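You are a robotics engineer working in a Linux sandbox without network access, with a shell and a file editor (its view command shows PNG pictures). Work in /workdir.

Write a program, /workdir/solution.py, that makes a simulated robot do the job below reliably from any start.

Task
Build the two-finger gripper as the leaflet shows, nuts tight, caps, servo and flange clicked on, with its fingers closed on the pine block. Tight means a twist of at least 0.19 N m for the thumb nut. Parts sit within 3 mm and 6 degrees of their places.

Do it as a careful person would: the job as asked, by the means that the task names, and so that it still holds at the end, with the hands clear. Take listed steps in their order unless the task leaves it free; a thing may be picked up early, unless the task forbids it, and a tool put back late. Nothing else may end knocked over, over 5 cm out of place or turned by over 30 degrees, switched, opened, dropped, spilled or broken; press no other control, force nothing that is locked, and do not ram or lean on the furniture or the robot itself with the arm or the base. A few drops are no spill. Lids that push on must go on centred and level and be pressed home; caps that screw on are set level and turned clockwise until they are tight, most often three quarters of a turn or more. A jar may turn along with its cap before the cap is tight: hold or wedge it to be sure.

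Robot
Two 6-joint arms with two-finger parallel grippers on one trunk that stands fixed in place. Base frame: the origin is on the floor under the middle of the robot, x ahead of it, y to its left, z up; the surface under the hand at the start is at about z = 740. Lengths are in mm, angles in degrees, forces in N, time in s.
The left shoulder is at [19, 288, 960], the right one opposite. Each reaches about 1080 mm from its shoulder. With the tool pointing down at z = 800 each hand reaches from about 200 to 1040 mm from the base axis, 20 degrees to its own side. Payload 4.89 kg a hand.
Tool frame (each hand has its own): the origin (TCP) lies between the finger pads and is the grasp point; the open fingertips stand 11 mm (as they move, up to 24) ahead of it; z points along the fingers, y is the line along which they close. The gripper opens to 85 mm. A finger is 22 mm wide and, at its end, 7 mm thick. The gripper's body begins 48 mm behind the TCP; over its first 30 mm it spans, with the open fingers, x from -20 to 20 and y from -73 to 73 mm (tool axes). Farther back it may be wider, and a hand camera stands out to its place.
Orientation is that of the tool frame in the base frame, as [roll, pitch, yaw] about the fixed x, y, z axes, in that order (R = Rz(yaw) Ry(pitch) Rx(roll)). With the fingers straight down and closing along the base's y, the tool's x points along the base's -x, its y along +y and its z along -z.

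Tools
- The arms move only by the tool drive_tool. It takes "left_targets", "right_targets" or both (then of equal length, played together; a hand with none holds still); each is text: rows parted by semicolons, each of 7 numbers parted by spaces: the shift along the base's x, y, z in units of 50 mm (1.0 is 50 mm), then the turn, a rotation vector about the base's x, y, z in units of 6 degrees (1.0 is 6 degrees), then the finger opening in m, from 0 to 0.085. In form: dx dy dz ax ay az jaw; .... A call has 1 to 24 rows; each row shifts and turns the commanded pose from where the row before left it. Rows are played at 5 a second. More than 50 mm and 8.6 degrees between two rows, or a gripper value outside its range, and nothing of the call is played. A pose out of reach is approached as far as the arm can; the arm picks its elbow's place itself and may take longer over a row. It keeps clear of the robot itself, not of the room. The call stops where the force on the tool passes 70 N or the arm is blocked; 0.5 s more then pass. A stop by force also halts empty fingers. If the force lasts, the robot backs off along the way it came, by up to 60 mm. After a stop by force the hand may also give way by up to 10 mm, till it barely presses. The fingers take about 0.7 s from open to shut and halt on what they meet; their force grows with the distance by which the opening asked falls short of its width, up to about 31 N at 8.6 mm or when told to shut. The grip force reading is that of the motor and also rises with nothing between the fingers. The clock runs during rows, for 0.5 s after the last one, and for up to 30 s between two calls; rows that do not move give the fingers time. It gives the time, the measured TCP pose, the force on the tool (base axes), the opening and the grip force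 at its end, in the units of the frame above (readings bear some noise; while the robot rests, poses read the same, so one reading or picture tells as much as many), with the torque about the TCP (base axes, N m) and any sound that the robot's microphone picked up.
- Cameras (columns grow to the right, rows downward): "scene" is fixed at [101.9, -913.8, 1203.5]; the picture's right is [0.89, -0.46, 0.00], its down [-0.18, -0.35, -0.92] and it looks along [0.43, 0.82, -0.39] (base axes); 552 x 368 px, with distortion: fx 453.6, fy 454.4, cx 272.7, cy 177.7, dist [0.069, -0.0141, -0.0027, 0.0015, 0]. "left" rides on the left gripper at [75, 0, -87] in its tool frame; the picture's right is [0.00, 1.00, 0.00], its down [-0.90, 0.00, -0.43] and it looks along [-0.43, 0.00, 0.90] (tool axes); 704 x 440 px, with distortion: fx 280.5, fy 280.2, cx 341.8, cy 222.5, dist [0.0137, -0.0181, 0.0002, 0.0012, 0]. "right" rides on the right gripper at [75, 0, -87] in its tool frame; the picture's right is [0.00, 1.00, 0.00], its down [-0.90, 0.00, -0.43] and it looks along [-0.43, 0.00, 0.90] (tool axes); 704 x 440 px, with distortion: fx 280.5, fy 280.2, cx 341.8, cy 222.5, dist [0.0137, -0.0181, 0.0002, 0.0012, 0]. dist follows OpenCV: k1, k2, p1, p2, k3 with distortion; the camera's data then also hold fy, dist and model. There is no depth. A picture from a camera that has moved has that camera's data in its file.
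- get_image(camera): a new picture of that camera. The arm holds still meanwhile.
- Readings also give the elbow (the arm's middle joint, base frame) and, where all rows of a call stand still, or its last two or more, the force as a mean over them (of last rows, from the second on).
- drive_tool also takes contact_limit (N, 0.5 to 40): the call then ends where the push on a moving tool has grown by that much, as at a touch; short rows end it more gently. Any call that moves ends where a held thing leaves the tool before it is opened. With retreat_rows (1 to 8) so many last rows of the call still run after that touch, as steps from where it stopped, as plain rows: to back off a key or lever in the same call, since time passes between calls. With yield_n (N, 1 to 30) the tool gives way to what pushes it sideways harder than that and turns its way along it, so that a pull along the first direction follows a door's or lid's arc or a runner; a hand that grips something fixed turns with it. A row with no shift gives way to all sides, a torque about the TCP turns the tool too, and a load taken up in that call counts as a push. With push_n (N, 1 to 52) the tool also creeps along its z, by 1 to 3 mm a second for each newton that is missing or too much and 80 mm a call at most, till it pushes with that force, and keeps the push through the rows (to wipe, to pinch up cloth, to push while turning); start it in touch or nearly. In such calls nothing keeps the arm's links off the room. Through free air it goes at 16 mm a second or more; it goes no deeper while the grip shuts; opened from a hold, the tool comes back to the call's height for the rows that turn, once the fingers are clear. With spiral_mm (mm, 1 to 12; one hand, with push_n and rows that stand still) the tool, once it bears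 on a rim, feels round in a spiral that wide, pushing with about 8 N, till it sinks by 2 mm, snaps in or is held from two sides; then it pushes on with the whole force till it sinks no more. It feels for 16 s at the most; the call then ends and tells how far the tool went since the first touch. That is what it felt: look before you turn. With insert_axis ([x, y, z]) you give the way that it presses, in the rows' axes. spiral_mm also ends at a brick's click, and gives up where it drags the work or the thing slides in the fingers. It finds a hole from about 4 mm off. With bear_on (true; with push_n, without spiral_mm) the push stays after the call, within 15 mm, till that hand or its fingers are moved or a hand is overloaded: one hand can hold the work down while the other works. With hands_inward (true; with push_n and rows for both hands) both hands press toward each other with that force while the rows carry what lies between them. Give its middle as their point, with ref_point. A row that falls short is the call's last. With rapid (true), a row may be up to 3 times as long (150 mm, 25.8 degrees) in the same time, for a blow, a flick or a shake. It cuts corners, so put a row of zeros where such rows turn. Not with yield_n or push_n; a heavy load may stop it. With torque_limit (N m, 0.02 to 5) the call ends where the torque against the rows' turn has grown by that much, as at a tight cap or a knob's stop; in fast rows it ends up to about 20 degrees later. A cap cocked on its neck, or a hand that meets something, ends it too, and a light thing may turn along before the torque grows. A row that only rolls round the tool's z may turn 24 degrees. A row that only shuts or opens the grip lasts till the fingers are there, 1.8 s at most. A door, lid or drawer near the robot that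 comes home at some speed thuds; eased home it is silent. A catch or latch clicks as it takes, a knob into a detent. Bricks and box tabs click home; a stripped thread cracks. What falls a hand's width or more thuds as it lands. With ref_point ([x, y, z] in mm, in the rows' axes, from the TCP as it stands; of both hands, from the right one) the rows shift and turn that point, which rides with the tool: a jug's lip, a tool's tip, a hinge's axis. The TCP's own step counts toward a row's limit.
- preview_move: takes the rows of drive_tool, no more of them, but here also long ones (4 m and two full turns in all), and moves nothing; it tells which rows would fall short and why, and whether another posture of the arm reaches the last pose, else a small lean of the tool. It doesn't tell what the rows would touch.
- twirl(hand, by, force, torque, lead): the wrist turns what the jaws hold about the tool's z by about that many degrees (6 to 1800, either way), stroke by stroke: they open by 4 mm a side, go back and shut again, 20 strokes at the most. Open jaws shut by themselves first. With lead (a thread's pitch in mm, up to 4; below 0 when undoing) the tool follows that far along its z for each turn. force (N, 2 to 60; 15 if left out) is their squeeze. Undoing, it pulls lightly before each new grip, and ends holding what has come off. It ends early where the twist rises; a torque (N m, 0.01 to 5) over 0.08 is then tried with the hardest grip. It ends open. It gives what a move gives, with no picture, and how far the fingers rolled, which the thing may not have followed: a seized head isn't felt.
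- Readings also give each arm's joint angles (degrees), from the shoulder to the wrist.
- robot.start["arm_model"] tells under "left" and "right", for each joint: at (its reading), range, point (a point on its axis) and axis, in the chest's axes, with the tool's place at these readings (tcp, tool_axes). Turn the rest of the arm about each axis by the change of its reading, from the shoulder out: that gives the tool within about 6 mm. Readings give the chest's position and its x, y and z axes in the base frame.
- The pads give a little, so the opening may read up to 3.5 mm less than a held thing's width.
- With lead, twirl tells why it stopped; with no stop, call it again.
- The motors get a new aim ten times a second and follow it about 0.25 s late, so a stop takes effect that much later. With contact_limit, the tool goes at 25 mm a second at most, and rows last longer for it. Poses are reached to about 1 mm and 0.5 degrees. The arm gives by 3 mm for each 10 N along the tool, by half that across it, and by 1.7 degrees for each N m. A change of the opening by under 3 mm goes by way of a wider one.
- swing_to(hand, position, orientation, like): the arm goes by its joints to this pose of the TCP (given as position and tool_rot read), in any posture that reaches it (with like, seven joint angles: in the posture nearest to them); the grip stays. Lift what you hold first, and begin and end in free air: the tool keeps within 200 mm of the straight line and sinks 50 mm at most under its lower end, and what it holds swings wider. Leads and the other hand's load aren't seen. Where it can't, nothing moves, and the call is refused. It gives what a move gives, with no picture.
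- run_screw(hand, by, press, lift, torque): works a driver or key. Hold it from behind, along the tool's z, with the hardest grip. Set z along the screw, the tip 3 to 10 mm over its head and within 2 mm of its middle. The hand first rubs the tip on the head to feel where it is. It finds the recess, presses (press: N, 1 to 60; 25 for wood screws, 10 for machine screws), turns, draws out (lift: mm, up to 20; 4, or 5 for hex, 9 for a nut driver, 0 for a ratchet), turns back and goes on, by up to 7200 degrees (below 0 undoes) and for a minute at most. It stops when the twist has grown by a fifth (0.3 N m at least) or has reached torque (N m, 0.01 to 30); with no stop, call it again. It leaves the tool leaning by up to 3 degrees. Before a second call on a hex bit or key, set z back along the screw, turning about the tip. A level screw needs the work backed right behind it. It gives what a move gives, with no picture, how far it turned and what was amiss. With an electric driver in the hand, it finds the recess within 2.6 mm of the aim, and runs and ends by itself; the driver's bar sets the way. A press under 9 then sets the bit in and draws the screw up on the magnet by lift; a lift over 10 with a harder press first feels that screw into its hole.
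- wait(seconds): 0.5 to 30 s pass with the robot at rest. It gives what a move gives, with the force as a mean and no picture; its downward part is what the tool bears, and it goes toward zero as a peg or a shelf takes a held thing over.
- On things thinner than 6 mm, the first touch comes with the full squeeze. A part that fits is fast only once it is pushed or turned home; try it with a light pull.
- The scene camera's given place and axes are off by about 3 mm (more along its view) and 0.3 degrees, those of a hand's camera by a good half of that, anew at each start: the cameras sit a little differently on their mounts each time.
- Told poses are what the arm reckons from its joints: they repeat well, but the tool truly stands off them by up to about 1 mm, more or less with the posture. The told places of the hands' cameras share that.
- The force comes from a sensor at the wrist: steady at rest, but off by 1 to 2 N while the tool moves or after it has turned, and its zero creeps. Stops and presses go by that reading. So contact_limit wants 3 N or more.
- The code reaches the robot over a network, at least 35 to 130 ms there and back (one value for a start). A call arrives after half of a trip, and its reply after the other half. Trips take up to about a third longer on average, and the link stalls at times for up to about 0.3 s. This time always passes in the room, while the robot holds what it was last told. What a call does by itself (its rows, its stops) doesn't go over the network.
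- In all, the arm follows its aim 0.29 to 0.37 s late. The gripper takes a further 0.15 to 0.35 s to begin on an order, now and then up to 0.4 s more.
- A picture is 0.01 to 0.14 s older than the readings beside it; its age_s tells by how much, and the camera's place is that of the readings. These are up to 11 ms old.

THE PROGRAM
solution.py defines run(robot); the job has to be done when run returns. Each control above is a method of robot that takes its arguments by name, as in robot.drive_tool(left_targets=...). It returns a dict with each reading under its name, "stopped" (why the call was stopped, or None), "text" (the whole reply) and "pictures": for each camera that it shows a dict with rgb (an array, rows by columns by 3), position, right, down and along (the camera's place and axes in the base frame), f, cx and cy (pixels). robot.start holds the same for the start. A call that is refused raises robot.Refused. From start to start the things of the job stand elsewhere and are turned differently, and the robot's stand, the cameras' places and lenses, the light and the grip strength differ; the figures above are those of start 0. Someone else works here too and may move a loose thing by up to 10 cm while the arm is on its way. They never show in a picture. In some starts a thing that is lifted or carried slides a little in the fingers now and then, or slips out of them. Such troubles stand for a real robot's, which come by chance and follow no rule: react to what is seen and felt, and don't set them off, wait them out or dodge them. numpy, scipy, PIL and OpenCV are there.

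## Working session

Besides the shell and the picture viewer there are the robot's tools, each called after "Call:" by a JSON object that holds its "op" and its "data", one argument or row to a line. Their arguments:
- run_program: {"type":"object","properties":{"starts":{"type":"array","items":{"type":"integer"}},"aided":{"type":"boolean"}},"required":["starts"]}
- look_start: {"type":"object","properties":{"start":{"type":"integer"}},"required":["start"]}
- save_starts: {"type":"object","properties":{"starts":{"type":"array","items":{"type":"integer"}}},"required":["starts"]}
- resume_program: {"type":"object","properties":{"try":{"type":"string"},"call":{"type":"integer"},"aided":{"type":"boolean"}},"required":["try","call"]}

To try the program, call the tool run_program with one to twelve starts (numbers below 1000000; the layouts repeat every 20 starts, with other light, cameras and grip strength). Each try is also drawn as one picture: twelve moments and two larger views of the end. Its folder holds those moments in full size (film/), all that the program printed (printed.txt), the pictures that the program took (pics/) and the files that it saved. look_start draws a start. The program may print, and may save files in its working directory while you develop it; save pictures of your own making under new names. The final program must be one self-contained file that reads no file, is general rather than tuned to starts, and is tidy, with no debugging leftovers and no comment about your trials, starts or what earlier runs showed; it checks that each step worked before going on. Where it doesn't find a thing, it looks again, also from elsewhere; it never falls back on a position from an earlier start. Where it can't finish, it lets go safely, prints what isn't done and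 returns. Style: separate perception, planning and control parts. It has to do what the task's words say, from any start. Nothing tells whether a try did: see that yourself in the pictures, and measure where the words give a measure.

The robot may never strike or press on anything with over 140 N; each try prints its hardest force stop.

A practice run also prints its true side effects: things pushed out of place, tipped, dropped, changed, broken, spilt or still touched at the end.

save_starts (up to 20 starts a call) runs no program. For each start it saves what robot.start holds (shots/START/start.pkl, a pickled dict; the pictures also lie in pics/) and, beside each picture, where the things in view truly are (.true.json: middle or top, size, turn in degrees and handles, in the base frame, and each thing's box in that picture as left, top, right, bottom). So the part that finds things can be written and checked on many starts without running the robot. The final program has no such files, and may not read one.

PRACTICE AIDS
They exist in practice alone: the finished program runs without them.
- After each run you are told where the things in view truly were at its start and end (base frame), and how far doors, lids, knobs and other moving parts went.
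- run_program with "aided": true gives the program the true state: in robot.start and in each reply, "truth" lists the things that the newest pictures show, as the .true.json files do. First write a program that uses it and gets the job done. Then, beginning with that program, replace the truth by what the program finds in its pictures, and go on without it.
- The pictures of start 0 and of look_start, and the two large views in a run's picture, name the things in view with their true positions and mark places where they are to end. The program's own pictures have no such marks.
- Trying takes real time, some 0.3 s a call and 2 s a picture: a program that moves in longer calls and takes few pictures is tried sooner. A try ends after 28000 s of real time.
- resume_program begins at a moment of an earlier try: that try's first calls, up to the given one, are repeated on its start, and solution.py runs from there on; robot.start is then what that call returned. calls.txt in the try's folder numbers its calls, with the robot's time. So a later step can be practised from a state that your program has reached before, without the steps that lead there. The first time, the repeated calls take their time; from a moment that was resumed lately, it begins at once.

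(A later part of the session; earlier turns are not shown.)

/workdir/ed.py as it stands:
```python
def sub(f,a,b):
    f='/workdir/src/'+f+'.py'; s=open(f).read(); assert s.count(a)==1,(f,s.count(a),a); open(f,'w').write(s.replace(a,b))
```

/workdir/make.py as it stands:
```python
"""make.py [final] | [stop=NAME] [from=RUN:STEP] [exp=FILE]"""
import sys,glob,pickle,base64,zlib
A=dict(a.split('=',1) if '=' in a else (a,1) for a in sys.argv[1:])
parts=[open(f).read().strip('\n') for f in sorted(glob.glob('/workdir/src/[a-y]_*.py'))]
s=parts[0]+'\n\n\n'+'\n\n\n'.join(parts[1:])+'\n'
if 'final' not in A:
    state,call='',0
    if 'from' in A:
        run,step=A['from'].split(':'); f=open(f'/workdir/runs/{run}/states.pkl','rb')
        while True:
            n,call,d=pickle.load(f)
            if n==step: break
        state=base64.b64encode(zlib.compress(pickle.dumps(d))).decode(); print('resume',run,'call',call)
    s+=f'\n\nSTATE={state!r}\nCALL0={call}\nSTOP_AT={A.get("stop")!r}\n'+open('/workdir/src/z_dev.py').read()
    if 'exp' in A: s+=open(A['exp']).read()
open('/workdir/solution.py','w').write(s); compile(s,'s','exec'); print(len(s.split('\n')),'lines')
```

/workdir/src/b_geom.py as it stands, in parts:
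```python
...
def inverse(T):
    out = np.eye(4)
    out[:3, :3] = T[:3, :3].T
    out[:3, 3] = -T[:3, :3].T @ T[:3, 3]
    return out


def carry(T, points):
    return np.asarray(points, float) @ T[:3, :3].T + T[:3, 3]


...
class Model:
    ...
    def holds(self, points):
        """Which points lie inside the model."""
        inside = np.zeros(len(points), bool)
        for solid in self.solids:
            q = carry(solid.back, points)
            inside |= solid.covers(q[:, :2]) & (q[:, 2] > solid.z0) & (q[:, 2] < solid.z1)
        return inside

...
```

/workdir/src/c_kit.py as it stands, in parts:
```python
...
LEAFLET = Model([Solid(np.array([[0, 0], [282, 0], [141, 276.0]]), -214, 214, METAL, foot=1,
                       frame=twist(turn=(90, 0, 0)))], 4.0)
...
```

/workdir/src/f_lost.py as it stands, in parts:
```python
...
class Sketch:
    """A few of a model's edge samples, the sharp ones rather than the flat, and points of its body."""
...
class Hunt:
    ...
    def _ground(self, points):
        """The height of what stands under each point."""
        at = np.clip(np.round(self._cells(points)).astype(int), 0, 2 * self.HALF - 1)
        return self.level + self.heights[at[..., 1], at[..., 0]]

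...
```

View /workdir/tmp/a.png

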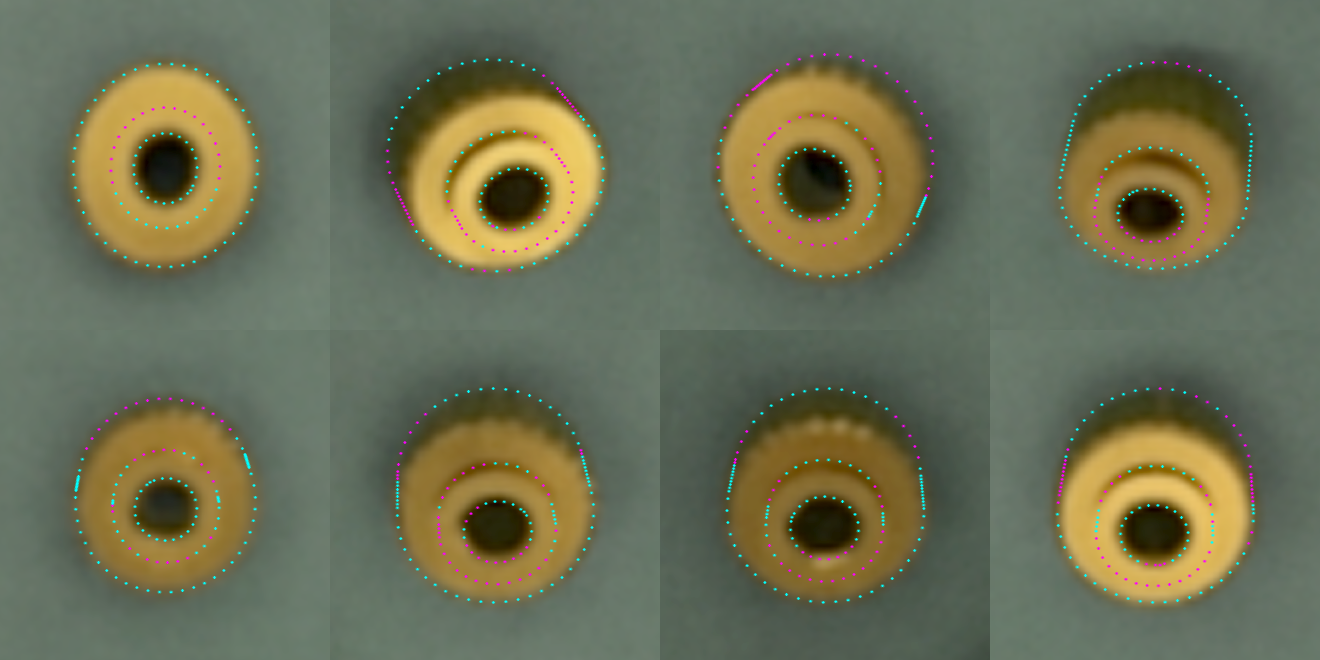

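```bash
cd /workdir && cat src/j_handle.py src/i_work.py src/g_xgrasp.py
```

```text
# ======================================================================================
# Control: finding, taking and leaving parts
# ======================================================================================

class Handler(Workplace):
    """Handles loose parts; lost lists those that have to be looked for."""

    CHOICES = 150

    def __init__(self, robot):
        super().__init__(robot)
        self.lost = []

    def likely_spots(self, kind, site):
        """Where to look for a part: at the site, wherever its paint shows on the table, and on the bed."""
        if site is not None:
            yield site
        side, seen = self.arm.reach.side, []
        for sign, (x, y) in itertools.product((side, -side), self.SURVEY_SPOTS):
            view = self.look_down(x, sign * y, self.SURVEY_HEIGHT - 40)
            self.scene.recheck([view])
            for spot in self.scene.strange_spots(view, kind):
                if all(np.linalg.norm(spot - other) > 70 for other in seen):
                    seen.append(spot)
                    yield spot
        yield from carry(self.scene.bed, [(40, 0, 0), (160, 0, 0), (-80, 0, 0)])

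    def hunt(self, kind, spot):
        views = self.look_round(spot)
        self.scene.recheck(views, spot)
        return Hunt(self.scene, views, kind, spot).best()

    def find(self, kind, site):
        """Finds a part, however it lies, and adds it to the scene; tells whether it could."""
        best, found = Hunt.FAIR, None
        for spot in self.likely_spots(kind, site):
            grade, thing = self.hunt(kind, spot)
            if grade > 0.7 * Hunt.FAIR and np.linalg.norm(thing.middle[:2] - spot[:2]) > 50:
                grade, thing = self.hunt(kind, thing.middle)
            if grade > best:
                best, found = grade, thing
            if best > (Hunt.FAIR + 0.05 if spot is site else Hunt.SURE):
                break
        if found:
            self.scene.add(found)
        return found is not None

    def choose(self, planner, things, arms):
        """The best pick that one of these arms can get to; None if there is none."""
        picks = itertools.islice(planner.ranked(things, {arm.side: arm.aim for arm in arms}), self.CHOICES)
        return next((pick for pick in picks if self.can_visit(pick.side, pick.hand)), None)

    def approach(self, kind, planner):
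        """Brings an open hand over a part of this kind, seen just now; one that has fallen goes first."""
        scene, site = self.scene, None
        for _ in range(5):
            if not (scene.all_of(kind) or self.find(kind, site)):
                raise DeadEnd(f"no {kind.name} was found")
            fallen = [thing for thing in scene.all_of(kind) if not scene.stands_on_table(thing)]
            pick = self.choose(planner, fallen or scene.all_of(kind), self.arms.values())
            if pick is None:
                raise DeadEnd(f"no hand can take the {kind.name} as it lies")
            site = pick.thing.middle
            try:
                view = self.look_from(pick.hand @ pose(z=55))
            except Trouble:
                planner.failed.append(pick.hand)
                raise
            scene.recheck([view], site)
            if fallen and pick.thing not in scene.loose:
                raise Lost(kind, site, "has moved")
            scene.discover([view])
            if pick.thing in scene.loose:
                closer = self.choose(planner, [pick.thing], [self.arm])
                if closer is not None and closer.cost < pick.cost + 20:
                    return closer
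        raise Trouble(f"the {kind.name} wasn't seen from close by")

    def grip_at(self, goal, width, gap, slack=3.0):
        """Comes along the fingers to a pose, or slack short of it; tells whether they then grip that width."""
        arm, axis = self.arm, goal[:3, 2]
        opening = arm.jaw = min(width + 2 * gap, WIDE_OPEN)
        back = backed_off(goal, hand_boxes(width - 1, opening), self.scene.obstacles())
        self.travel(back)
        arm.settle(back, axis, [(0, 0, -20)], 0.8 if gap > 4 else 0.6)
        arm.feel(axis * ((goal - arm.pose)[:3, 3] @ axis))
        if arm.is_at(goal, slack) and arm.grip(width):
            return True
        arm.set_jaw(opening)
        arm.go(back, 20)
        return False

    def take(self, pick, planner):
        arm, scene, grasp, thing = self.arm, self.scene, pick.grasp, pick.thing
        gripped = self.grip_at(pick.hand, grasp.width, pick.gap, 3 if pick.direct else 7)
        scene.loose.remove(thing)
        if gripped:
            held = fit_held(arm.look(), thing.kind, grasp.held(arm.pose, thing.pose))[0]
            arm.load = Load(thing.kind, grasp.width, held)
            if arm.feel((0, 0, 14 if scene.stands_on_table(thing) else 30), 14, 7):
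                return
            arm.lower(arm.pose[2, 3] - pick.hand[2, 3])
            self.let_go()
        planner.failed.append(pick.hand)
        raise Lost(thing.kind, thing.middle, "couldn't be taken")

    def let_go(self):
        """Opens the jaws and draws back, tipping a part that leans the way the hand does; gives its place."""
        arm, load = self.arm, self.arm.load
        arm.relax()
        T = arm.pose @ load.held
        arm.set_jaw(max(load.width, arm.opening) + RELEASE)
        if tilt_of(T) > 20:
            arm.feel(np.append(14 * arm.aim[:2, 2], 0))
        self.draw_back(carry(T, load.kind.model.points))
        return carry(T, load.kind.model.middle)

    def draw_back(self, points=()):
        arm = self.arm
        arm.go(backed_off(arm.aim, arm.boxes, np.vstack([self.scene.obstacles(), *points])), 20)

    def put_down(self, planner):
        """Leaves the held part on a free spot of the table, as upright as the hand allows."""
        arm, load = self.arm, self.arm.load
        places = itertools.islice(planner.resting_places(arm.side, arm.aim, load), self.CHOICES)
        T = next((T for T in places if self.can_visit(arm.side, T @ inverse(load.held))), None)
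        if T is None:
            raise DeadEnd(f"there is no place to put the {load.kind.name}")
        self.travel(raised(T @ inverse(load.held), 14 + load.sag))
        arm.lower(load.sag + (16 if lowest_point(T, load.kind) < self.scene.level + 0.5 else 14), 4, 3)
        self.lost.append(Lost(load.kind, self.let_go(), "was put down"))

    def clear_up(self, planner):
        """Empties the hand and finds all that is lost."""
        if self.arm.load:
            self.put_down(planner)
        elif self.lost:
            self.draw_back()
        while self.lost:
            self.arm.lift(max(0.0, self.scene.level + 130 - self.arm.aim[2, 3]), 40)
            self.find(self.lost[0].kind, self.lost[0].site)
            del self.lost[0]
# ======================================================================================
# Control: both arms at the table
# ======================================================================================

class Workplace:
    """Both arms and what they know of the table; arm is the one at work."""

    TABLE_GUESS, SURVEY_HEIGHT = 740.0, 320.0
    SURVEY_SPOTS = ((675, 170), (410, 170), (410, 520), (675, 520))

    def __init__(self, robot):
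        self.link = Link(robot)
        self.arms = {side: Arm(self.link, side) for side in ("left", "right")}
        self.arm = self.arms["right"]
        self.scene = None

    @property
    def reaches(self):
        return {side: arm.reach for side, arm in self.arms.items()}

    def way_to(self, goal, arm):
        return way(self.scene, arm.reach, arm.aim, goal, arm.boxes, 12 if arm.load else 110)

    def can_visit(self, side, goal):
        """Whether a hand can come along its fingers to a pose and leave it again; it is then the one at work."""
        arm, back = self.use(side), goal @ pose(z=65)
        path = self.way_to(back, arm)
        return arm.can_pass(path[::1 + len(path) // 16] + [path[-1], back, goal, back, raised(back, 70)])

    def travel(self, goal, stay_clear=False, arm=None):
        """Takes a hand over all things to the goal; with stay_clear it stops short where they are near."""
        arm = arm or self.arm
        if stay_clear:
            clear = max(clear_height(goal, arm.boxes, self.scene.obstacles(), 10), arm.reach.lowest(goal))
            goal = raised(goal, max(0.0, clear - goal[2, 3]))
        for attempt in range(3):
            if attempt == 2:
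                arm.get_free()
            if arm.follow(self.way_to(goal, arm), goal, 24 if arm.load else 45):
                return
        raise Trouble(f"the {arm.side} hand didn't get where it was sent")

    def park(self, arm):
        spot = arm.reach.base + (350, arm.reach.side * 270)
        goal = pose(*spot, self.scene.level + 300, arm.reach.heading(spot))
        if np.linalg.norm(goal[:3, 3] - arm.aim[:3, 3]) > 20:
            self.travel(goal, arm=arm)

    def use(self, side):
        for arm in self.arms.values():
            if arm.side != side:
                self.park(arm)
        self.arm = self.arms[side]
        return self.arm

    def look_from(self, goal):
        self.arm.jaw = WIDE_OPEN
        self.travel(goal, stay_clear=True)
        return self.arm.look()

    def look_down(self, x, y, height, yaw=0.0):
        """A picture from over a point, by the hand that gets there."""
        goal = pose(x, y, self.scene.level + height, yaw)
        if not (self.arm.reach.allows(goal) and y * self.arm.reach.side > -150):
            self.use("left" if y > 0 else "right")
        return self.look_from(goal)

    def look_round(self, point):
        """Pictures of a point from above and from three sides, set right by the bed where they show it."""
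        point = np.append(point[:2], self.scene.level + 120)
        views = [self.look_down(min(max(point[0] + 10, 380), 780), point[1], 200)]
        if self.arm.reach.stretch(pose(*point)) > 4 or self.arm.reach.radius(pose(*point)) < Reach.NEAREST:
            self.use(min(self.arms, key=lambda side: self.arms[side].reach.stretch(pose(*point))))
        reach = self.arm.reach
        turns = sorted((-120, 0, 120), reverse=reach.wrist_turn(self.arm.aim) > 0)
        views += [self.look_from(pose(*point, reach.heading(point) + turn) @ pose(-15)) for turn in turns]
        if np.linalg.norm(point[:2] - carry(self.scene.bed, BED.middle)[:2]) < BED.radius:
            for view in views:
                bed, support = fit_bed(view, self.scene)
                if support > 0.4:
                    view.place = self.scene.bed @ inverse(bed) @ view.place
        return views

    def prepare(self):
        """Looks over the table, gauges each hand and its camera at the bed, and finds the parts."""
        views = {arm: self.survey(arm) for arm in self.arms.values()}
        self.scene = Scene(sum(views.values(), []), self.TABLE_GUESS)
        beds = {}
        for arm in self.arms.values():
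            self.use(arm.side)
            change, beds[arm] = self.gauge(arm)
            arm.mount = arm.mount @ change
            for view in views[arm]:
                view.place = view.place @ change
        bed = beds[self.arm]
        for arm in self.arms.values():
            arm.offset = carry(bed, (20, 0, 0)) - carry(beds[arm], (20, 0, 0))
            arm.aim = twist(arm.offset) @ arm.aim
            for view in views[arm]:
                view.place, view.hand = twist(arm.offset) @ view.place, twist(arm.offset) @ view.hand
        self.scene = Scene(sum(views.values(), []), bed[2, 3])
        self.scene.bed = bed

    def survey(self, arm):
        height, views = self.TABLE_GUESS + self.SURVEY_HEIGHT, []
        arm.jaw = WIDE_OPEN
        arm.lift(height - arm.aim[2, 3], 45)
        for x, y in self.SURVEY_SPOTS:
            arm.go(pose(x, arm.reach.side * y, height))
            views.append(arm.look())
        arm.tint = np.median([view.table_tint() for view in views], 0)
        for view in views:
            view.sort_paints(arm.tint)
        return views

    def gauge(self, arm):
        """Touches the bed's plate for its height, then looks at it from four sides."""
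        scene = self.scene
        spot = scene.bed @ pose(-45, -22, PLATE + tip_reach(0))
        spot = min((spot, spot @ pose(yaw=180)), key=lambda H: abs(arm.reach.wrist_turn(H)))
        arm.jaw = 0.0
        self.travel(raised(spot, 45))
        if arm.lower(65, 4):
            raise Trouble("the bed wasn't felt where it was seen")
        arm.lift(3)
        arm.lower(8, 3.5, 1)
        bed = raised(scene.bed, arm.pose[2, 3] - spot[2, 3])
        arm.lift(45)
        views = []
        for turn, x in ((-125, 50), (-40, -30), (45, 60), (130, -20)):
            at = carry(bed, (x, 0, 85))
            views.append(self.look_from(pose(*at, arm.reach.heading(at) + turn)))
        change, bed, support = calibrate(views, bed, scene.standing()[2:])
        if support < 0.4:
            raise Trouble(f"the {arm.side} camera couldn't be gauged on the bed")
        return change, bed


# ======================================================================================
# Planning: grasps
# ======================================================================================

RELEASE, STEEPEST = 6.0, 60.0


class Grasp:
    """A way to hold a part: pinch is the frame between the fingertips, in the part's frame.

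    Grasps of one family differ only by a turn of a round part, so they mount it equally well.
    """

    def __init__(self, pinch, width, cost, family=None, roll=0.0):
        self.pinch, self.width, self.cost, self.family = pinch, width, cost, family
        self.hand = pinch @ twist(turn=(roll, 0, 0)) @ pose(z=tip_reach(width - 1))

    def boxes(self, gap):
        return hand_boxes(self.width - 1, min(self.width + 2 * gap, WIDE_OPEN))

    def held(self, hand, T):
        """The pose in the hand of a part that stood at T, once the jaws have centred it."""
        seen = inverse(hand) @ T @ self.pinch
        pitch = math.degrees(math.atan2(seen[0, 2], seen[2, 2]))
        return twist((seen[0, 3], 0, seen[2, 3]), (0, pitch, 0)) @ inverse(self.pinch)


def mounting_grasps(kind):
    for x, y, yaw, width, tips, cost in kind.grasps:
        if yaw is None:
            yield from (Grasp(pose(x, y, tips, turn), width, cost, tips) for turn in range(0, 360, 15))
        else:
            yield from (Grasp(pose(x, y, tips, yaw + turn), width, cost + turn / 60, (x, tips, yaw + turn))
                        for turn in (0, 180))


def pinch_frames(thing):
    """For each pair of faces that jaws can close on: a frame between them with z as near to up as can be."""
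    up = thing.pose[2, :3]
    for x, y, z, yaw, width in thing.kind.pinches:
        if yaw == THROUGH:
            axes = [np.array([0, 0, sign]) for sign in (1.0, -1.0)]
        elif yaw is None:
            level = math.degrees(math.atan2(up[1], up[0]))
            axes = [pose(yaw=level + turn)[:3, 1] for turn in range(0, 360, 30)]
        else:
            axes = [pose(yaw=yaw + turn)[:3, 1] for turn in (0, 180)]
        for axis in axes:
            if abs(axis @ up) < 0.65:
                frame = twist((x, y, z))
                forward = unit(np.cross(axis, up))
                frame[:3, :3] = np.column_stack([forward, axis, np.cross(forward, axis)])
                yield frame, width, 6.0 * (yaw is None and width < 9) + 10 * abs(axis @ up)


def shifting_grasps(thing):
    """Upright and leaning grasps of a part as it lies, where the part itself isn't in the hand's way."""
    own = thing.kind.model.points[::2]
    for frame, width, cost in pinch_frames(thing):
        leans = [(pitch, 0) for pitch in (0, 12, -12, 22, -22, 35, 48, STEEPEST)] + [(0, 12), (0, -12)]
        for (pitch, roll), depth in itertools.product(leans, (7, 3, 0)):
            grasp = Grasp(frame @ twist(turn=(0, pitch, 0)) @ pose(z=-depth), width,
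                          cost + abs(pitch) / 8 + abs(roll) / 2 + (7 - depth) / 2, roll=roll)
            if room(grasp.pinch @ pose(z=tip_reach(width)), hand_boxes(width + 4, width + 4), own) > 0:
                yield grasp


def set_down_pose(kind, held, width):
    """The pose over the table's plane, as upright as the hand allows, in which a held part can be let go."""
    hand = inverse(held)
    axis = unit(np.cross(hand[:3, 2], UP))
    boxes = hand_boxes(width - 1, min(width + 2 * RELEASE, WIDE_OPEN))
    for tilt in range(0, 181, 6):
        T = twist(turn=tilt * axis) @ twist(-kind.model.middle)
        T = raised(T, -carry(T, kind.model.corners)[:, 2].min())
        drop = 1 - lowest_corner(T @ hand, boxes)
        if tilt_of(T @ hand) < STEEPEST + 1 and drop < 7:
            break
    return raised(T, max(drop, 0)), tilt / 2 + max(drop, 0)


def best_spin(reach, step, seat, held, width, points):
    """The turn of a part on its seat that suits the hand best, with its cost."""
    boxes = hand_boxes(width - 1, width + RELEASE)
    options = [(math.inf, 0.0)]
    for spin in np.arange(0, 360, step.kind.period or 15):
        H = seat @ pose(yaw=spin) @ inverse(held)
        if reach.allows(H):
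            strain = abs(reach.wrist_turn(H)) / (10 if step.finish == "screw" else 80)
            options.append((crowding(room(H, boxes, points)) + strain, spin))
    return min(options)


class Pick:
    """A way to take a thing; unless it is direct, the thing is then set down to be gripped anew."""

    def __init__(self, cost, side, thing, grasp, gap, direct):
        self.cost, self.side, self.thing, self.grasp, self.gap, self.direct = cost, side, thing, grasp, gap, direct

    @property
    def hand(self):
        return self.thing.pose @ self.grasp.hand


class PickPlanner:
    """Weighs the ways to take a part for one step.

    reaches holds each hand's reach under its side, failed the hand's poses in which a grip came to nothing.
    """

    DETOUR_COST = 25.0

    def __init__(self, scene, reaches, step):
        self.scene, self.reaches, self.failed = scene, reaches, []
        self.grasps = list(mounting_grasps(step.kind))
        seat = scene.bed @ step.seat(scene.mounted)
        points = nearby(scene.obstacles(loose=False), seat[:2, 3], 260)
        self.mounting, known = {}, {}
        for (side, reach), grasp in itertools.product(reaches.items(), self.grasps):
            key = side, grasp.family
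            if key not in known:
                known[key] = best_spin(reach, step, seat, inverse(grasp.hand), grasp.width, points)[0]
            self.mounting[side, grasp] = known[key]
        self.detour = self.DETOUR_COST + min(cost + grasp.cost for (_, grasp), cost in self.mounting.items())

    def _picks(self, thing, grasps, direct, hands):
        """The picks with these grasps; hands holds the pose of each hand that may be used."""
        points = nearby(self.scene.obstacles(without=thing), thing.middle, 330)
        for grasp in grasps:
            H = thing.pose @ grasp.hand
            sides = [side for side in hands if self.reaches[side].allows(H)]
            if tilt_of(H) > 15:
                sides = [side for side in sides if self.reaches[side].wrist_clear(H, points, self.scene.level)]
            gaps = [(gap, cost) for gap, cost in ((6, 0), (3, 3), (1.8, 12))
                    if lowest_corner(H, grasp.boxes(gap)) > self.scene.level + 0.7]
            if not sides or not gaps:
                continue
            tight, gap = min((crowding(room(H, grasp.boxes(gap), points)) + cost, gap) for gap, cost in gaps)
            tight += 20 * sum(np.linalg.norm((H - T)[:3, 3]) < 6 and abs(H[:3, 1] @ T[:3, 1]) > 0.93
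                              for T in self.failed)
            if not direct:
                tight += self.detour + set_down_pose(thing.kind, inverse(grasp.hand), grasp.width)[1]
            for side in sides:
                reach = self.reaches[side]
                turn = abs(reach.wrist_turn(H) - reach.wrist_turn(hands[side]))
                far = np.linalg.norm(H[:2, 3] - hands[side][:2, 3])
                cost = grasp.cost + tight + reach.stretch(H) + turn / 60 + far / 200
                yield Pick(cost + (self.mounting[side, grasp] if direct else 0), side, thing, grasp, gap, direct)

    def ranked(self, things, hands):
        """The ways to take one of these things, the best first."""
        picks = [pick for thing in things if self.scene.stands_on_table(thing)
                 for pick in self._picks(thing, self.grasps, True, hands)]
        yield from sorted((pick for pick in picks if pick.cost < self.detour + 8), key=lambda pick: pick.cost)
        picks = [pick for pick in picks if pick.cost >= self.detour + 8]
        picks += [pick for thing in things for pick in self._picks(thing, shifting_grasps(thing), False, hands)]
        yield from sorted((pick for pick in picks if pick.cost < math.inf), key=lambda pick: pick.cost)

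    def resting_places(self, side, hand, load):
        """Poses on the free table where this hand can leave its load so that it can be taken well, the best first."""
        scene, reach, model = self.scene, self.reaches[side], load.kind.model
        points = scene.obstacles()
        resting = set_down_pose(load.kind, load.held, load.width)[0]
        boxes = hand_boxes(load.width - 1, min(load.width + 2 * RELEASE, WIDE_OPEN))
        spots = []
        for xy in itertools.product(range(360, 760, 30), range(-540, 541, 30)):
            free = np.linalg.norm(points[::3, :2] - xy, axis=1).min() - model.radius
            if scene.table_margin(xy) > model.radius + 50 and reach.allows(pose(*xy, scene.level, reach.heading(xy))):
                spots.append((np.linalg.norm(hand[:2, 3] - xy) + 12 * max(0, 50 - free), xy))
        options, some_grasps = [], self.grasps[::4] if len(self.grasps) > 20 else self.grasps
        for rank, (far, xy) in enumerate(sorted(spots)[:40]):
            for yaw in range(0, 360, 30):
                T = pose(*xy, scene.level, yaw) @ resting
                H = T @ inverse(load.held)
                if reach.allows(H) and reach.wrist_clear(H, points, scene.level):
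                    standing = Thing(load.kind, pose(*xy, scene.level, yaw) @ pose(*-model.middle[:2]))
                    picks = self._picks(standing, some_grasps, True, dict.fromkeys(self.reaches, H))
                    then = min((pick.cost for pick in picks), default=500)
                    turn = abs(reach.wrist_turn(H) - reach.wrist_turn(hand))
                    tight = crowding(room(H, boxes, nearby(points, H[:2, 3], 330)) - 6)
                    options.append((far / 30 + turn / 60 + tight + reach.stretch(H) + min(then, 500), T))
            options.sort(key=lambda option: option[0])
            while rank > 1 and options and options[0][0] < self.detour + 10:
                yield options.pop(0)[1]
        yield from (T for _, T in options)


def pin_grip(scene, reaches, link, yaw):
    """The side, the width and the hand's poses with which a link is swung by its pin or cap to a yaw."""
    T = scene.mounted[link].pose
    width = 16 if f"rear {link.split()[0]} cap" in scene.mounted else 8
    axis = carry(scene.bed @ T, (LINK_LENGTH, 0, 0))
    points = nearby(scene.obstacles(), axis, 200)
    points = points[np.linalg.norm(points[:, :2] - axis[:2], axis=1) > width / 2 + 1.5]
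    options = []
    for (side, reach), turn in itertools.product(reaches.items(), range(0, 360, 15)):
        grasp = Grasp(pose(LINK_LENGTH, 0, 23, turn), width, 0)
        path = [scene.bed @ pose(*T[:3, 3], angle) @ grasp.hand for angle in np.linspace(yaw_of(T), yaw, 10)]
        if reach.allows(path[0]) and reach.allows(path[-1]):
            tight = sum(crowding(room(H, grasp.boxes(4), points)) for H in (path[0], path[-1]))
            options.append((tight + reach.stretch(path[0]) + abs(reach.wrist_turn(path[0])) / 60, side, path))
    _, side, path = min(options, key=lambda option: option[0])
    return side, width, path
```

```bash
cd /workdir && export OMP_NUM_THREADS=1 && python - <<'E'
from ed import sub
sub('f_lost','''        self.sketch = Sketch(kind.model, self.random)
''','''        self.sketch = Sketch(kind.model, self.random)
        self.faces = ConvexHull(kind.model.corners - self.sketch.body.mean(0)).equations
''')
sub('f_lost','''        faces = ConvexHull(self.kind.model.corners - self.sketch.body.mean(0)).equations
        rays = self.random.normal(size=(count, 3))
        down = faces[(rays @ faces[:, :3].T / -faces[:, 3]).argmax(1), :3]
''','''        rays = self.random.normal(size=(count, 3))
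        down = self.faces[(rays @ self.faces[:, :3].T / -self.faces[:, 3]).argmax(1), :3]
''')
sub('f_lost','''        """A cost for poses that sink into the table, hang in the air or stand inside the leaflet."""
        feet = self.sketch.points[::2] @ poses[:, :3, :3].transpose(0, 2, 1) + poses[:, None, :3, 3]
        sunk = self.level - feet[..., 2].min(1)
        afloat = (feet[..., 2] - self._ground(feet)).min(1)
        inside = LEAFLET.holds(carry(inverse(self.leaflet), feet.mean(1)))
        return 0.05 * (sunk - 1.5).clip(0) + 0.01 * (afloat - 8).clip(0) + 0.5 * inside
''','''        """A cost for poses that sink into the table, hang in the air, lean on nothing or stand inside the leaflet."""
        feet = self.sketch.points[::2] @ poses[:, :3, :3].transpose(0, 2, 1) + poses[:, None, :3, 3]
        ground = self._ground(feet)
        sunk, afloat = self.level - feet[..., 2].min(1), (feet[..., 2] - ground).min(1)
        lean = np.degrees(np.arccos((poses[:, 2, :3] @ -self.faces[:, :3].T).max(1).clip(-1, 1)))
        unpropped = (ground.max(1) == self.level) * (0.008 * (lean - 6).clip(0, 12) + 0.03 * (afloat - 2.5).clip(0, 3))
        inside = LEAFLET.holds(carry(inverse(self.leaflet), feet.mean(1)))
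        return 0.12 * (sunk - 1.5).clip(0) + 0.01 * (afloat - 8).clip(0) + unpropped + 0.5 * inside
''')
E
cat dev.py | head -30; python make.py; python t23.py 023_start50:0 023_start50:3 | cut -c1-100; for r in runs/*; do if [ -f $r/views.pkl ]; then n=$(grep -c "^ *hunt " $r/trace.txt); [ $n -gt 0 ] && echo -n "$(basename $r):$n "; fi; done
```

```text
import sys,pickle,glob,time,json
for f in sorted(glob.glob('/workdir/src/[a-y]_*.py')): exec(compile(open(f).read(),f,'exec'))
from devlib import loadlog,sheet
from PIL import Image
np.set_printoptions(precision=2,suppress=True,linewidth=200)
def oldview(p):
    H=np.eye(4); H[:3,:3]=p['R']; H[:3,3]=p['tcp']; H=H@TOOL_TO_HAND
    T=np.eye(4); u,_,vt=np.linalg.svd(np.column_stack([p['right'],p['down'],p['along']])); T[:3,:3]=u@vt; T[:3,3]=p['position']
    v=View(p,T,H,p['opening']); v.side=p['hand']; v.tag=p['tag']; return v
def survey(s):
    V=[oldview(p) for p in loadlog(f'{"007" if s<10 else "008"}_start{s}')]
    for h in ('left','right'):
        t=np.median([v.table_tint() for v in V if v.side==h],0)
        for v in V:
            if v.side==h: v.sort_paints(t)
    return V
def overlay(v,items,size=500,full=False,gamma=.7):
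    ms=[EdgeMatch(v,m,inverse(v.place)@T,2,[(a,inverse(v.place)@b) for a,b in o]) for m,T,o in items]
    uv=np.vstack([m.uv for m in ms])
    if len(uv)==0: return np.zeros((size,size,3),np.uint8)
    c=(uv.max(0)+uv.min(0))/2; r=np.ptp(uv,axis=0).max()/2+10; dim=np.array([size,size]); s=size/2/r
    if full: c=np.array([352,220.]); s=size/704; dim=np.array([size,int(440*s)])
    im=cv2.warpAffine(v.rgb,np.array([[s,0,dim[0]/2-s*c[0]],[0,s,dim[1]/2-s*c[1]]]),tuple(int(d) for d in dim),flags=cv2.INTER_CUBIC)
    im=(255*(im/255.)**gamma).astype(np.uint8)
    for m in ms:
        for p,o,st in zip(m.uv,m.offset,m.strength):
            q=(p-c)*s+dim/2; cv2.circle(im,(int(q[0]*8),int(q[1]*8)),6,(0,255,255) if abs(o)<.7 and st>.3 else (255,0,255),-1,cv2.LINE_AA,3)
    return im
KIND={k.name:k for k in KINDS}
def _obj(cls,d):
2596 lines
023_start50:0 [367. -14. 748.] t178 l0.3 sc0 1.08 sc 1.04 sup 0.59
023_start50:0 [368. -14. 744.] t1 l-4.4 sc0 1.03 sc 0.67 sup 0.72
023_start50:0 [370. -17. 748.] t21 l-1.9 sc0 0.92 sc 0.92 sup 0.57
023_start50:0 [370. -16. 748.] t19 l-1.9 sc0 0.91 sc 0.92 sup 0.59
023_start50:0 [368. -17. 748.] t23 l-2.5 sc0 0.90 sc 0.77 sup 0.55
023_start50:0 [371. -14. 748.] t26 l-1.8 sc0 0.90 sc 0.84 sup 0.56
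023_start50:0 [368. -11. 748.] t22 l-1.6 sc0 0.89 sc 0.86 sup 0.55
023_start50:0 [370. -15. 748.] t20 l-2.0 sc0 0.89 sc 0.84 sup 0.60
023_start50:3 [359. -30. 749.] t176 l0.3 sc0 1.05 sc 1.01 sup 0.57
023_start50:3 [359. -30. 743.] t1 l-4.5 sc0 1.01 sc 0.64 sup 0.72
023_start50:3 [361. -33. 748.] t25 l-1.9 sc0 0.97 sc 0.91 sup 0.56
023_start50:3 [360. -33. 748.] t24 l-2.1 sc0 0.96 sc 0.90 sup 0.58
023_start50:3 [357. -31. 745.] t17 l-4.5 sc0 0.93 sc 0.63 sup 0.59
023_start50:3 [359. -27. 748.] t26 l-1.8 sc0 0.93 sc 0.86 sup 0.54
023_start50:3 [361. -28. 748.] t25 l-2.2 sc0 0.93 sc 0.82 sup 0.55
023_start50:3 [363. -30. 748.] t29 l-2.1 sc0 0.92 sc 0.82 sup 0.53
019_start4:48 019_start5:27 019_start6:14 019_start8:18 020_start22:5 020_start29:13 020_start30:13 020_start31:3 020_start33:1 020_start34:14 020_start35:7 020_start36:1 020_start37:3 020_start38:1 020_start39:5 021_start40:3 021_start41:3 021_start42:2 021_start43:14 021_start47:2 021_start50:5 021_start54:7 022_start54:3 023_start43:2 023_start50:14 023_start51:2 023_start52:1 023_start53:4 023_start55:1 023_start57:1 023_start58:2 023_start59:1 023_start60:2 023_start70:4 
```

```bash
cd /workdir && export OMP_NUM_THREADS=1 && (ls -d runs/019_start{4,5,6,8} runs/020_start{22,29,30,31,33,34,35,36,37,38,39} runs/021_start{40,41,42,43,47,50,54} runs/023_start{43,51,52,53,55,57,58,59,60,70} | xargs -n1 basename | xargs -P2 -n1 python t22.py > tmp/hunts.txt 2>&1 &) ; sed -n 280,330p runs/023_start50/trace.txt | grep -v LOOK | cut -c1-170; python make.py from=023_start50:"front nut"; grep STEP runs/023_start50/trace.txt
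```

```text
 held [ 0.57  0.1   0.06 -0.01 -0.25  0.  ] 0.74
   204 t515.9 l  n2 d[ 0.  0. 14.] w[0. 0. 0.] j13.7 {'contact_limit': 14} -> [346.6 -81.7 781.4] y-44.2 F [0.3, 0.5, -1.4] M [-0.07, 0.06, -0.03] o 24.0 34.4  
   205 t519.1 l  n12 d[148.28 113.08  50.19] w[ 0.24  0.13 14.26] j13.7  -> [488.6  26.9 828.2] y-30.4 F [-0.9, -0.3, -0.2] M [0.04, -0.13, 0.0] o 13.7 0.1 STOP stopped i
TROUBLE 205 the thumb nut has slipped
   206 t520.3 l  n2 d[ 0.16 -0.01 20.  ] w[0. 0. 0.] j13.7  -> [488.2  27.3 847.7] y-30.4 F [-0.6, -0.2, -1.0] M [0.03, -0.07, 0.0] o 13.7 0.0  
   207 t521.3 l  n1 d[ 0.    0.   20.72] w[0. 0. 0.] j13.7  -> [488.4  27.4 868.5] y-30.4 F [-1.2, 0.3, 0.3] M [-0.05, -0.17, 0.0] o 13.7 0.0  
   208 t524.2 l  n7 d[-48.53 -44.44  70.  ] w[ 0.09 -0.43 30.4 ] j85.0  -> [440.3 -16.9 938.5] y-0.3 F [-2.0, -0.9, -1.2] M [0.15, -0.27, 0.04] o 85.2 0.1  
   210 t528.0 l  n14 d[-11.64 -14.91 -80.  ] w[ 0.    0.   83.73] j85.0  -> [428.7 -31.5 858.4] y83.3 F [-8.0, -3.8, -3.0] M [0.6, -1.14, 0.17] o 85.2 0.1  
   212 t532.8 l  n19 d[-10.46  23.78   0.  ] w[   0.    0. -120.] j85.0  -> [418.3  -8.4 858.2] y-36.4 F [0.1, -0.3, -0.4] M [0.05, 0.0, 0.0] o 85.2 0.0  
   214 t537.4 l  n18 d[25.82 -2.83  0.  ] w[   0.    0. -120.] j85.0  -> [443.5 -11.6 858.7] y-156.7 F [4.6, 1.8, 2.2] M [-0.27, 0.67, -0.12] o 85.2 0.0  
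 bed [-0.38 -0.21 -0.12 -0.08 -0.03  0.03] 0.87
 bed [-0.26  0.19  0.09 -0.07 -0.02  0.01] 0.91
 bed [-0.24  0.27 -0.11 -0.04 -0.02 -0.  ] 0.87
 bed [ 0.03  0.21  0.19 -0.02 -0.01  0.02] 0.93
 hunt thumb nut site [430.4  -17.86] -> [368.26 -14.05 744.03] bed [ 103.63 -127.04    5.22] tilt 3 low -4.1 grade 0.79
   216 t556.6 l  n23 d[-64.13  -2.22  80.  ] w[  0.     0.   156.27] j85.0  -> [379.8 -13.2 938.4] y-0.2 F [-2.7, -1.0, -0.9] M [0.16, -0.38, 0.05] o 85.2 0.1  
   218 t560.2 l  n13 d[-14.36 -14.77 -80.  ] w[ 0.    0.   79.95] j85.0  -> [365.3 -28.2 858. ] y79.8 F [-7.2, -1.8, -2.4] M [0.31, -1.01, 0.16] o 85.2 0.1  
   220 t564.9 l  n19 d[-8.87 24.42  0.  ] w[   0.    0. -120.] j85.0  -> [355.9  -3.6 858.6] y-40.5 F [0.2, 0.1, 0.0] M [-0.01, 0.02, -0.01] o 85.2 0.1  
   222 t569.7 l  n19 d[25.58 -4.53  0.  ] w[   0.    0. -120.] j85.0  -> [382.2  -7.9 858.5] y-160.1 F [4.9, 2.8, 1.7] M [-0.42, 0.72, -0.14] o 85.2 0.0  
 bed [-0.56 -0.1  -0.02 -0.09 -0.02  0.03] 0.84
 bed [-0.29  0.07 -0.03 -0.06 -0.05  0.07] 0.91
 bed [-0.6   0.64  0.1  -0.02 -0.02 -0.  ] 0.87
 bed [-0.03  0.17 -0.05  0.   -0.02  0.01] 0.94
 hunt thumb nut site [368.26 -14.05] -> [368.25 -12.65 746.16] bed [ 102.23 -127.06    7.35] tilt 14 low -3.2 grade 0.78
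   224 t587.7 l  n18 d[ 62.04  34.45 -10.  ] w[  0.     0.   115.11] j85.0  -> [444.7  26.7 848.6] y-45.2 F [0.3, -0.4, -0.2] M [0.08, 0.05, -0.04] o 85.2 0.2  
 bed [-0.45  0.18  0.16 -0.03  0.   -0.02] 0.84
 swing red gear link 1 -42.2 -> -42.2
 swing red plain link 1 -42.2 -> -41.1
   226 t592.4 l  n15 d[101.72   0.1    0.  ] w[  0.   0. -90.] j85.0  -> [546.3  26.8 848.7] y-135.1 F [4.5, 2.5, 2.0] M [-0.38, 0.65, -0.13] o 85.2 0.1  
 bed [-0.13  0.11 -0.18 -0.04 -0.01  0.07] 0.87
 swing blue gear link 1 42.4 -> 42.3
 swing blue plain link 1 42.5 -> 42.2
 pick left [368.25 -12.65 746.16] yaw -115 tilt 0 cost 26.6 gap 6 pinch [0.29 1.64 4.7 ] 80 RELAY
   229 t596.5 l  n8 d[-178.13  -38.81  -27.88] w[ 0.    0.   19.76] j85.0  -> [367.9 -12.3 820.7] y-115.2 F [4.7, 2.1, 1.8] M [-0.32, 0.7, -0.12] o 85.2 0.1  
 pick left [368.02 -12.62 746.16] yaw -115 tilt 0 cost 25.1 gap 6 pinch [0.29 1.64 4.7 ] 80 RELAY
   232 t600.5 l  n4 d[ -0.22   0.02 -25.  ] w[0. 0. 0.] j37.7  -> [367.8 -12.3 795.1] y-115.2 F [4.5, 2.2, 2.2] M [-0.31, 0.67, -0.11] o 37.7 0.0  
 settled [-0.2  -0.55  0.93] [ 0.18 -0.09  0.02]
   233 t602.5 l  n6 d[  0.     0.   -29.07] w[0. 0. 0.] j37.7 {'contact_limit': 5.0} -> [367.9 -12.8 767.3] y-115.2 F [-0.4, -0.2, 0.0] M [0.03, -0.06, 0.02] o 37.7 0.1  
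   234 t604.2 l  n3 d[0. 0. 0.] w[0. 0. 0.] j13.7  -> [367.8 -12.8 767.2] y-115.2 F [-0.3, -0.7, 0.1] M [0.12, -0.03, 0.01] o 25.7 35.5  
STEP red gear link call 48 real 169 cpu 16
STEP blue gear link call 69 real 227 cpu 18
STEP red plain link call 91 real 281 cpu 20
STEP blue plain link call 112 real 326 cpu 22
STEP drive pinion call 133 real 376 cpu 24
STEP gear cover call 152 real 419 cpu 26
STEP rear thumb nut call 172 real 474 cpu 29
STEP front thumb nut call 195 real 803 cpu 31Traceback (most recent call last):
  File "/workdir/make.py", line 11, in <module>
    n,call,d=pickle.load(f)
             ~~~~~~~~~~~^^^
EOFError: Ran out of input
```

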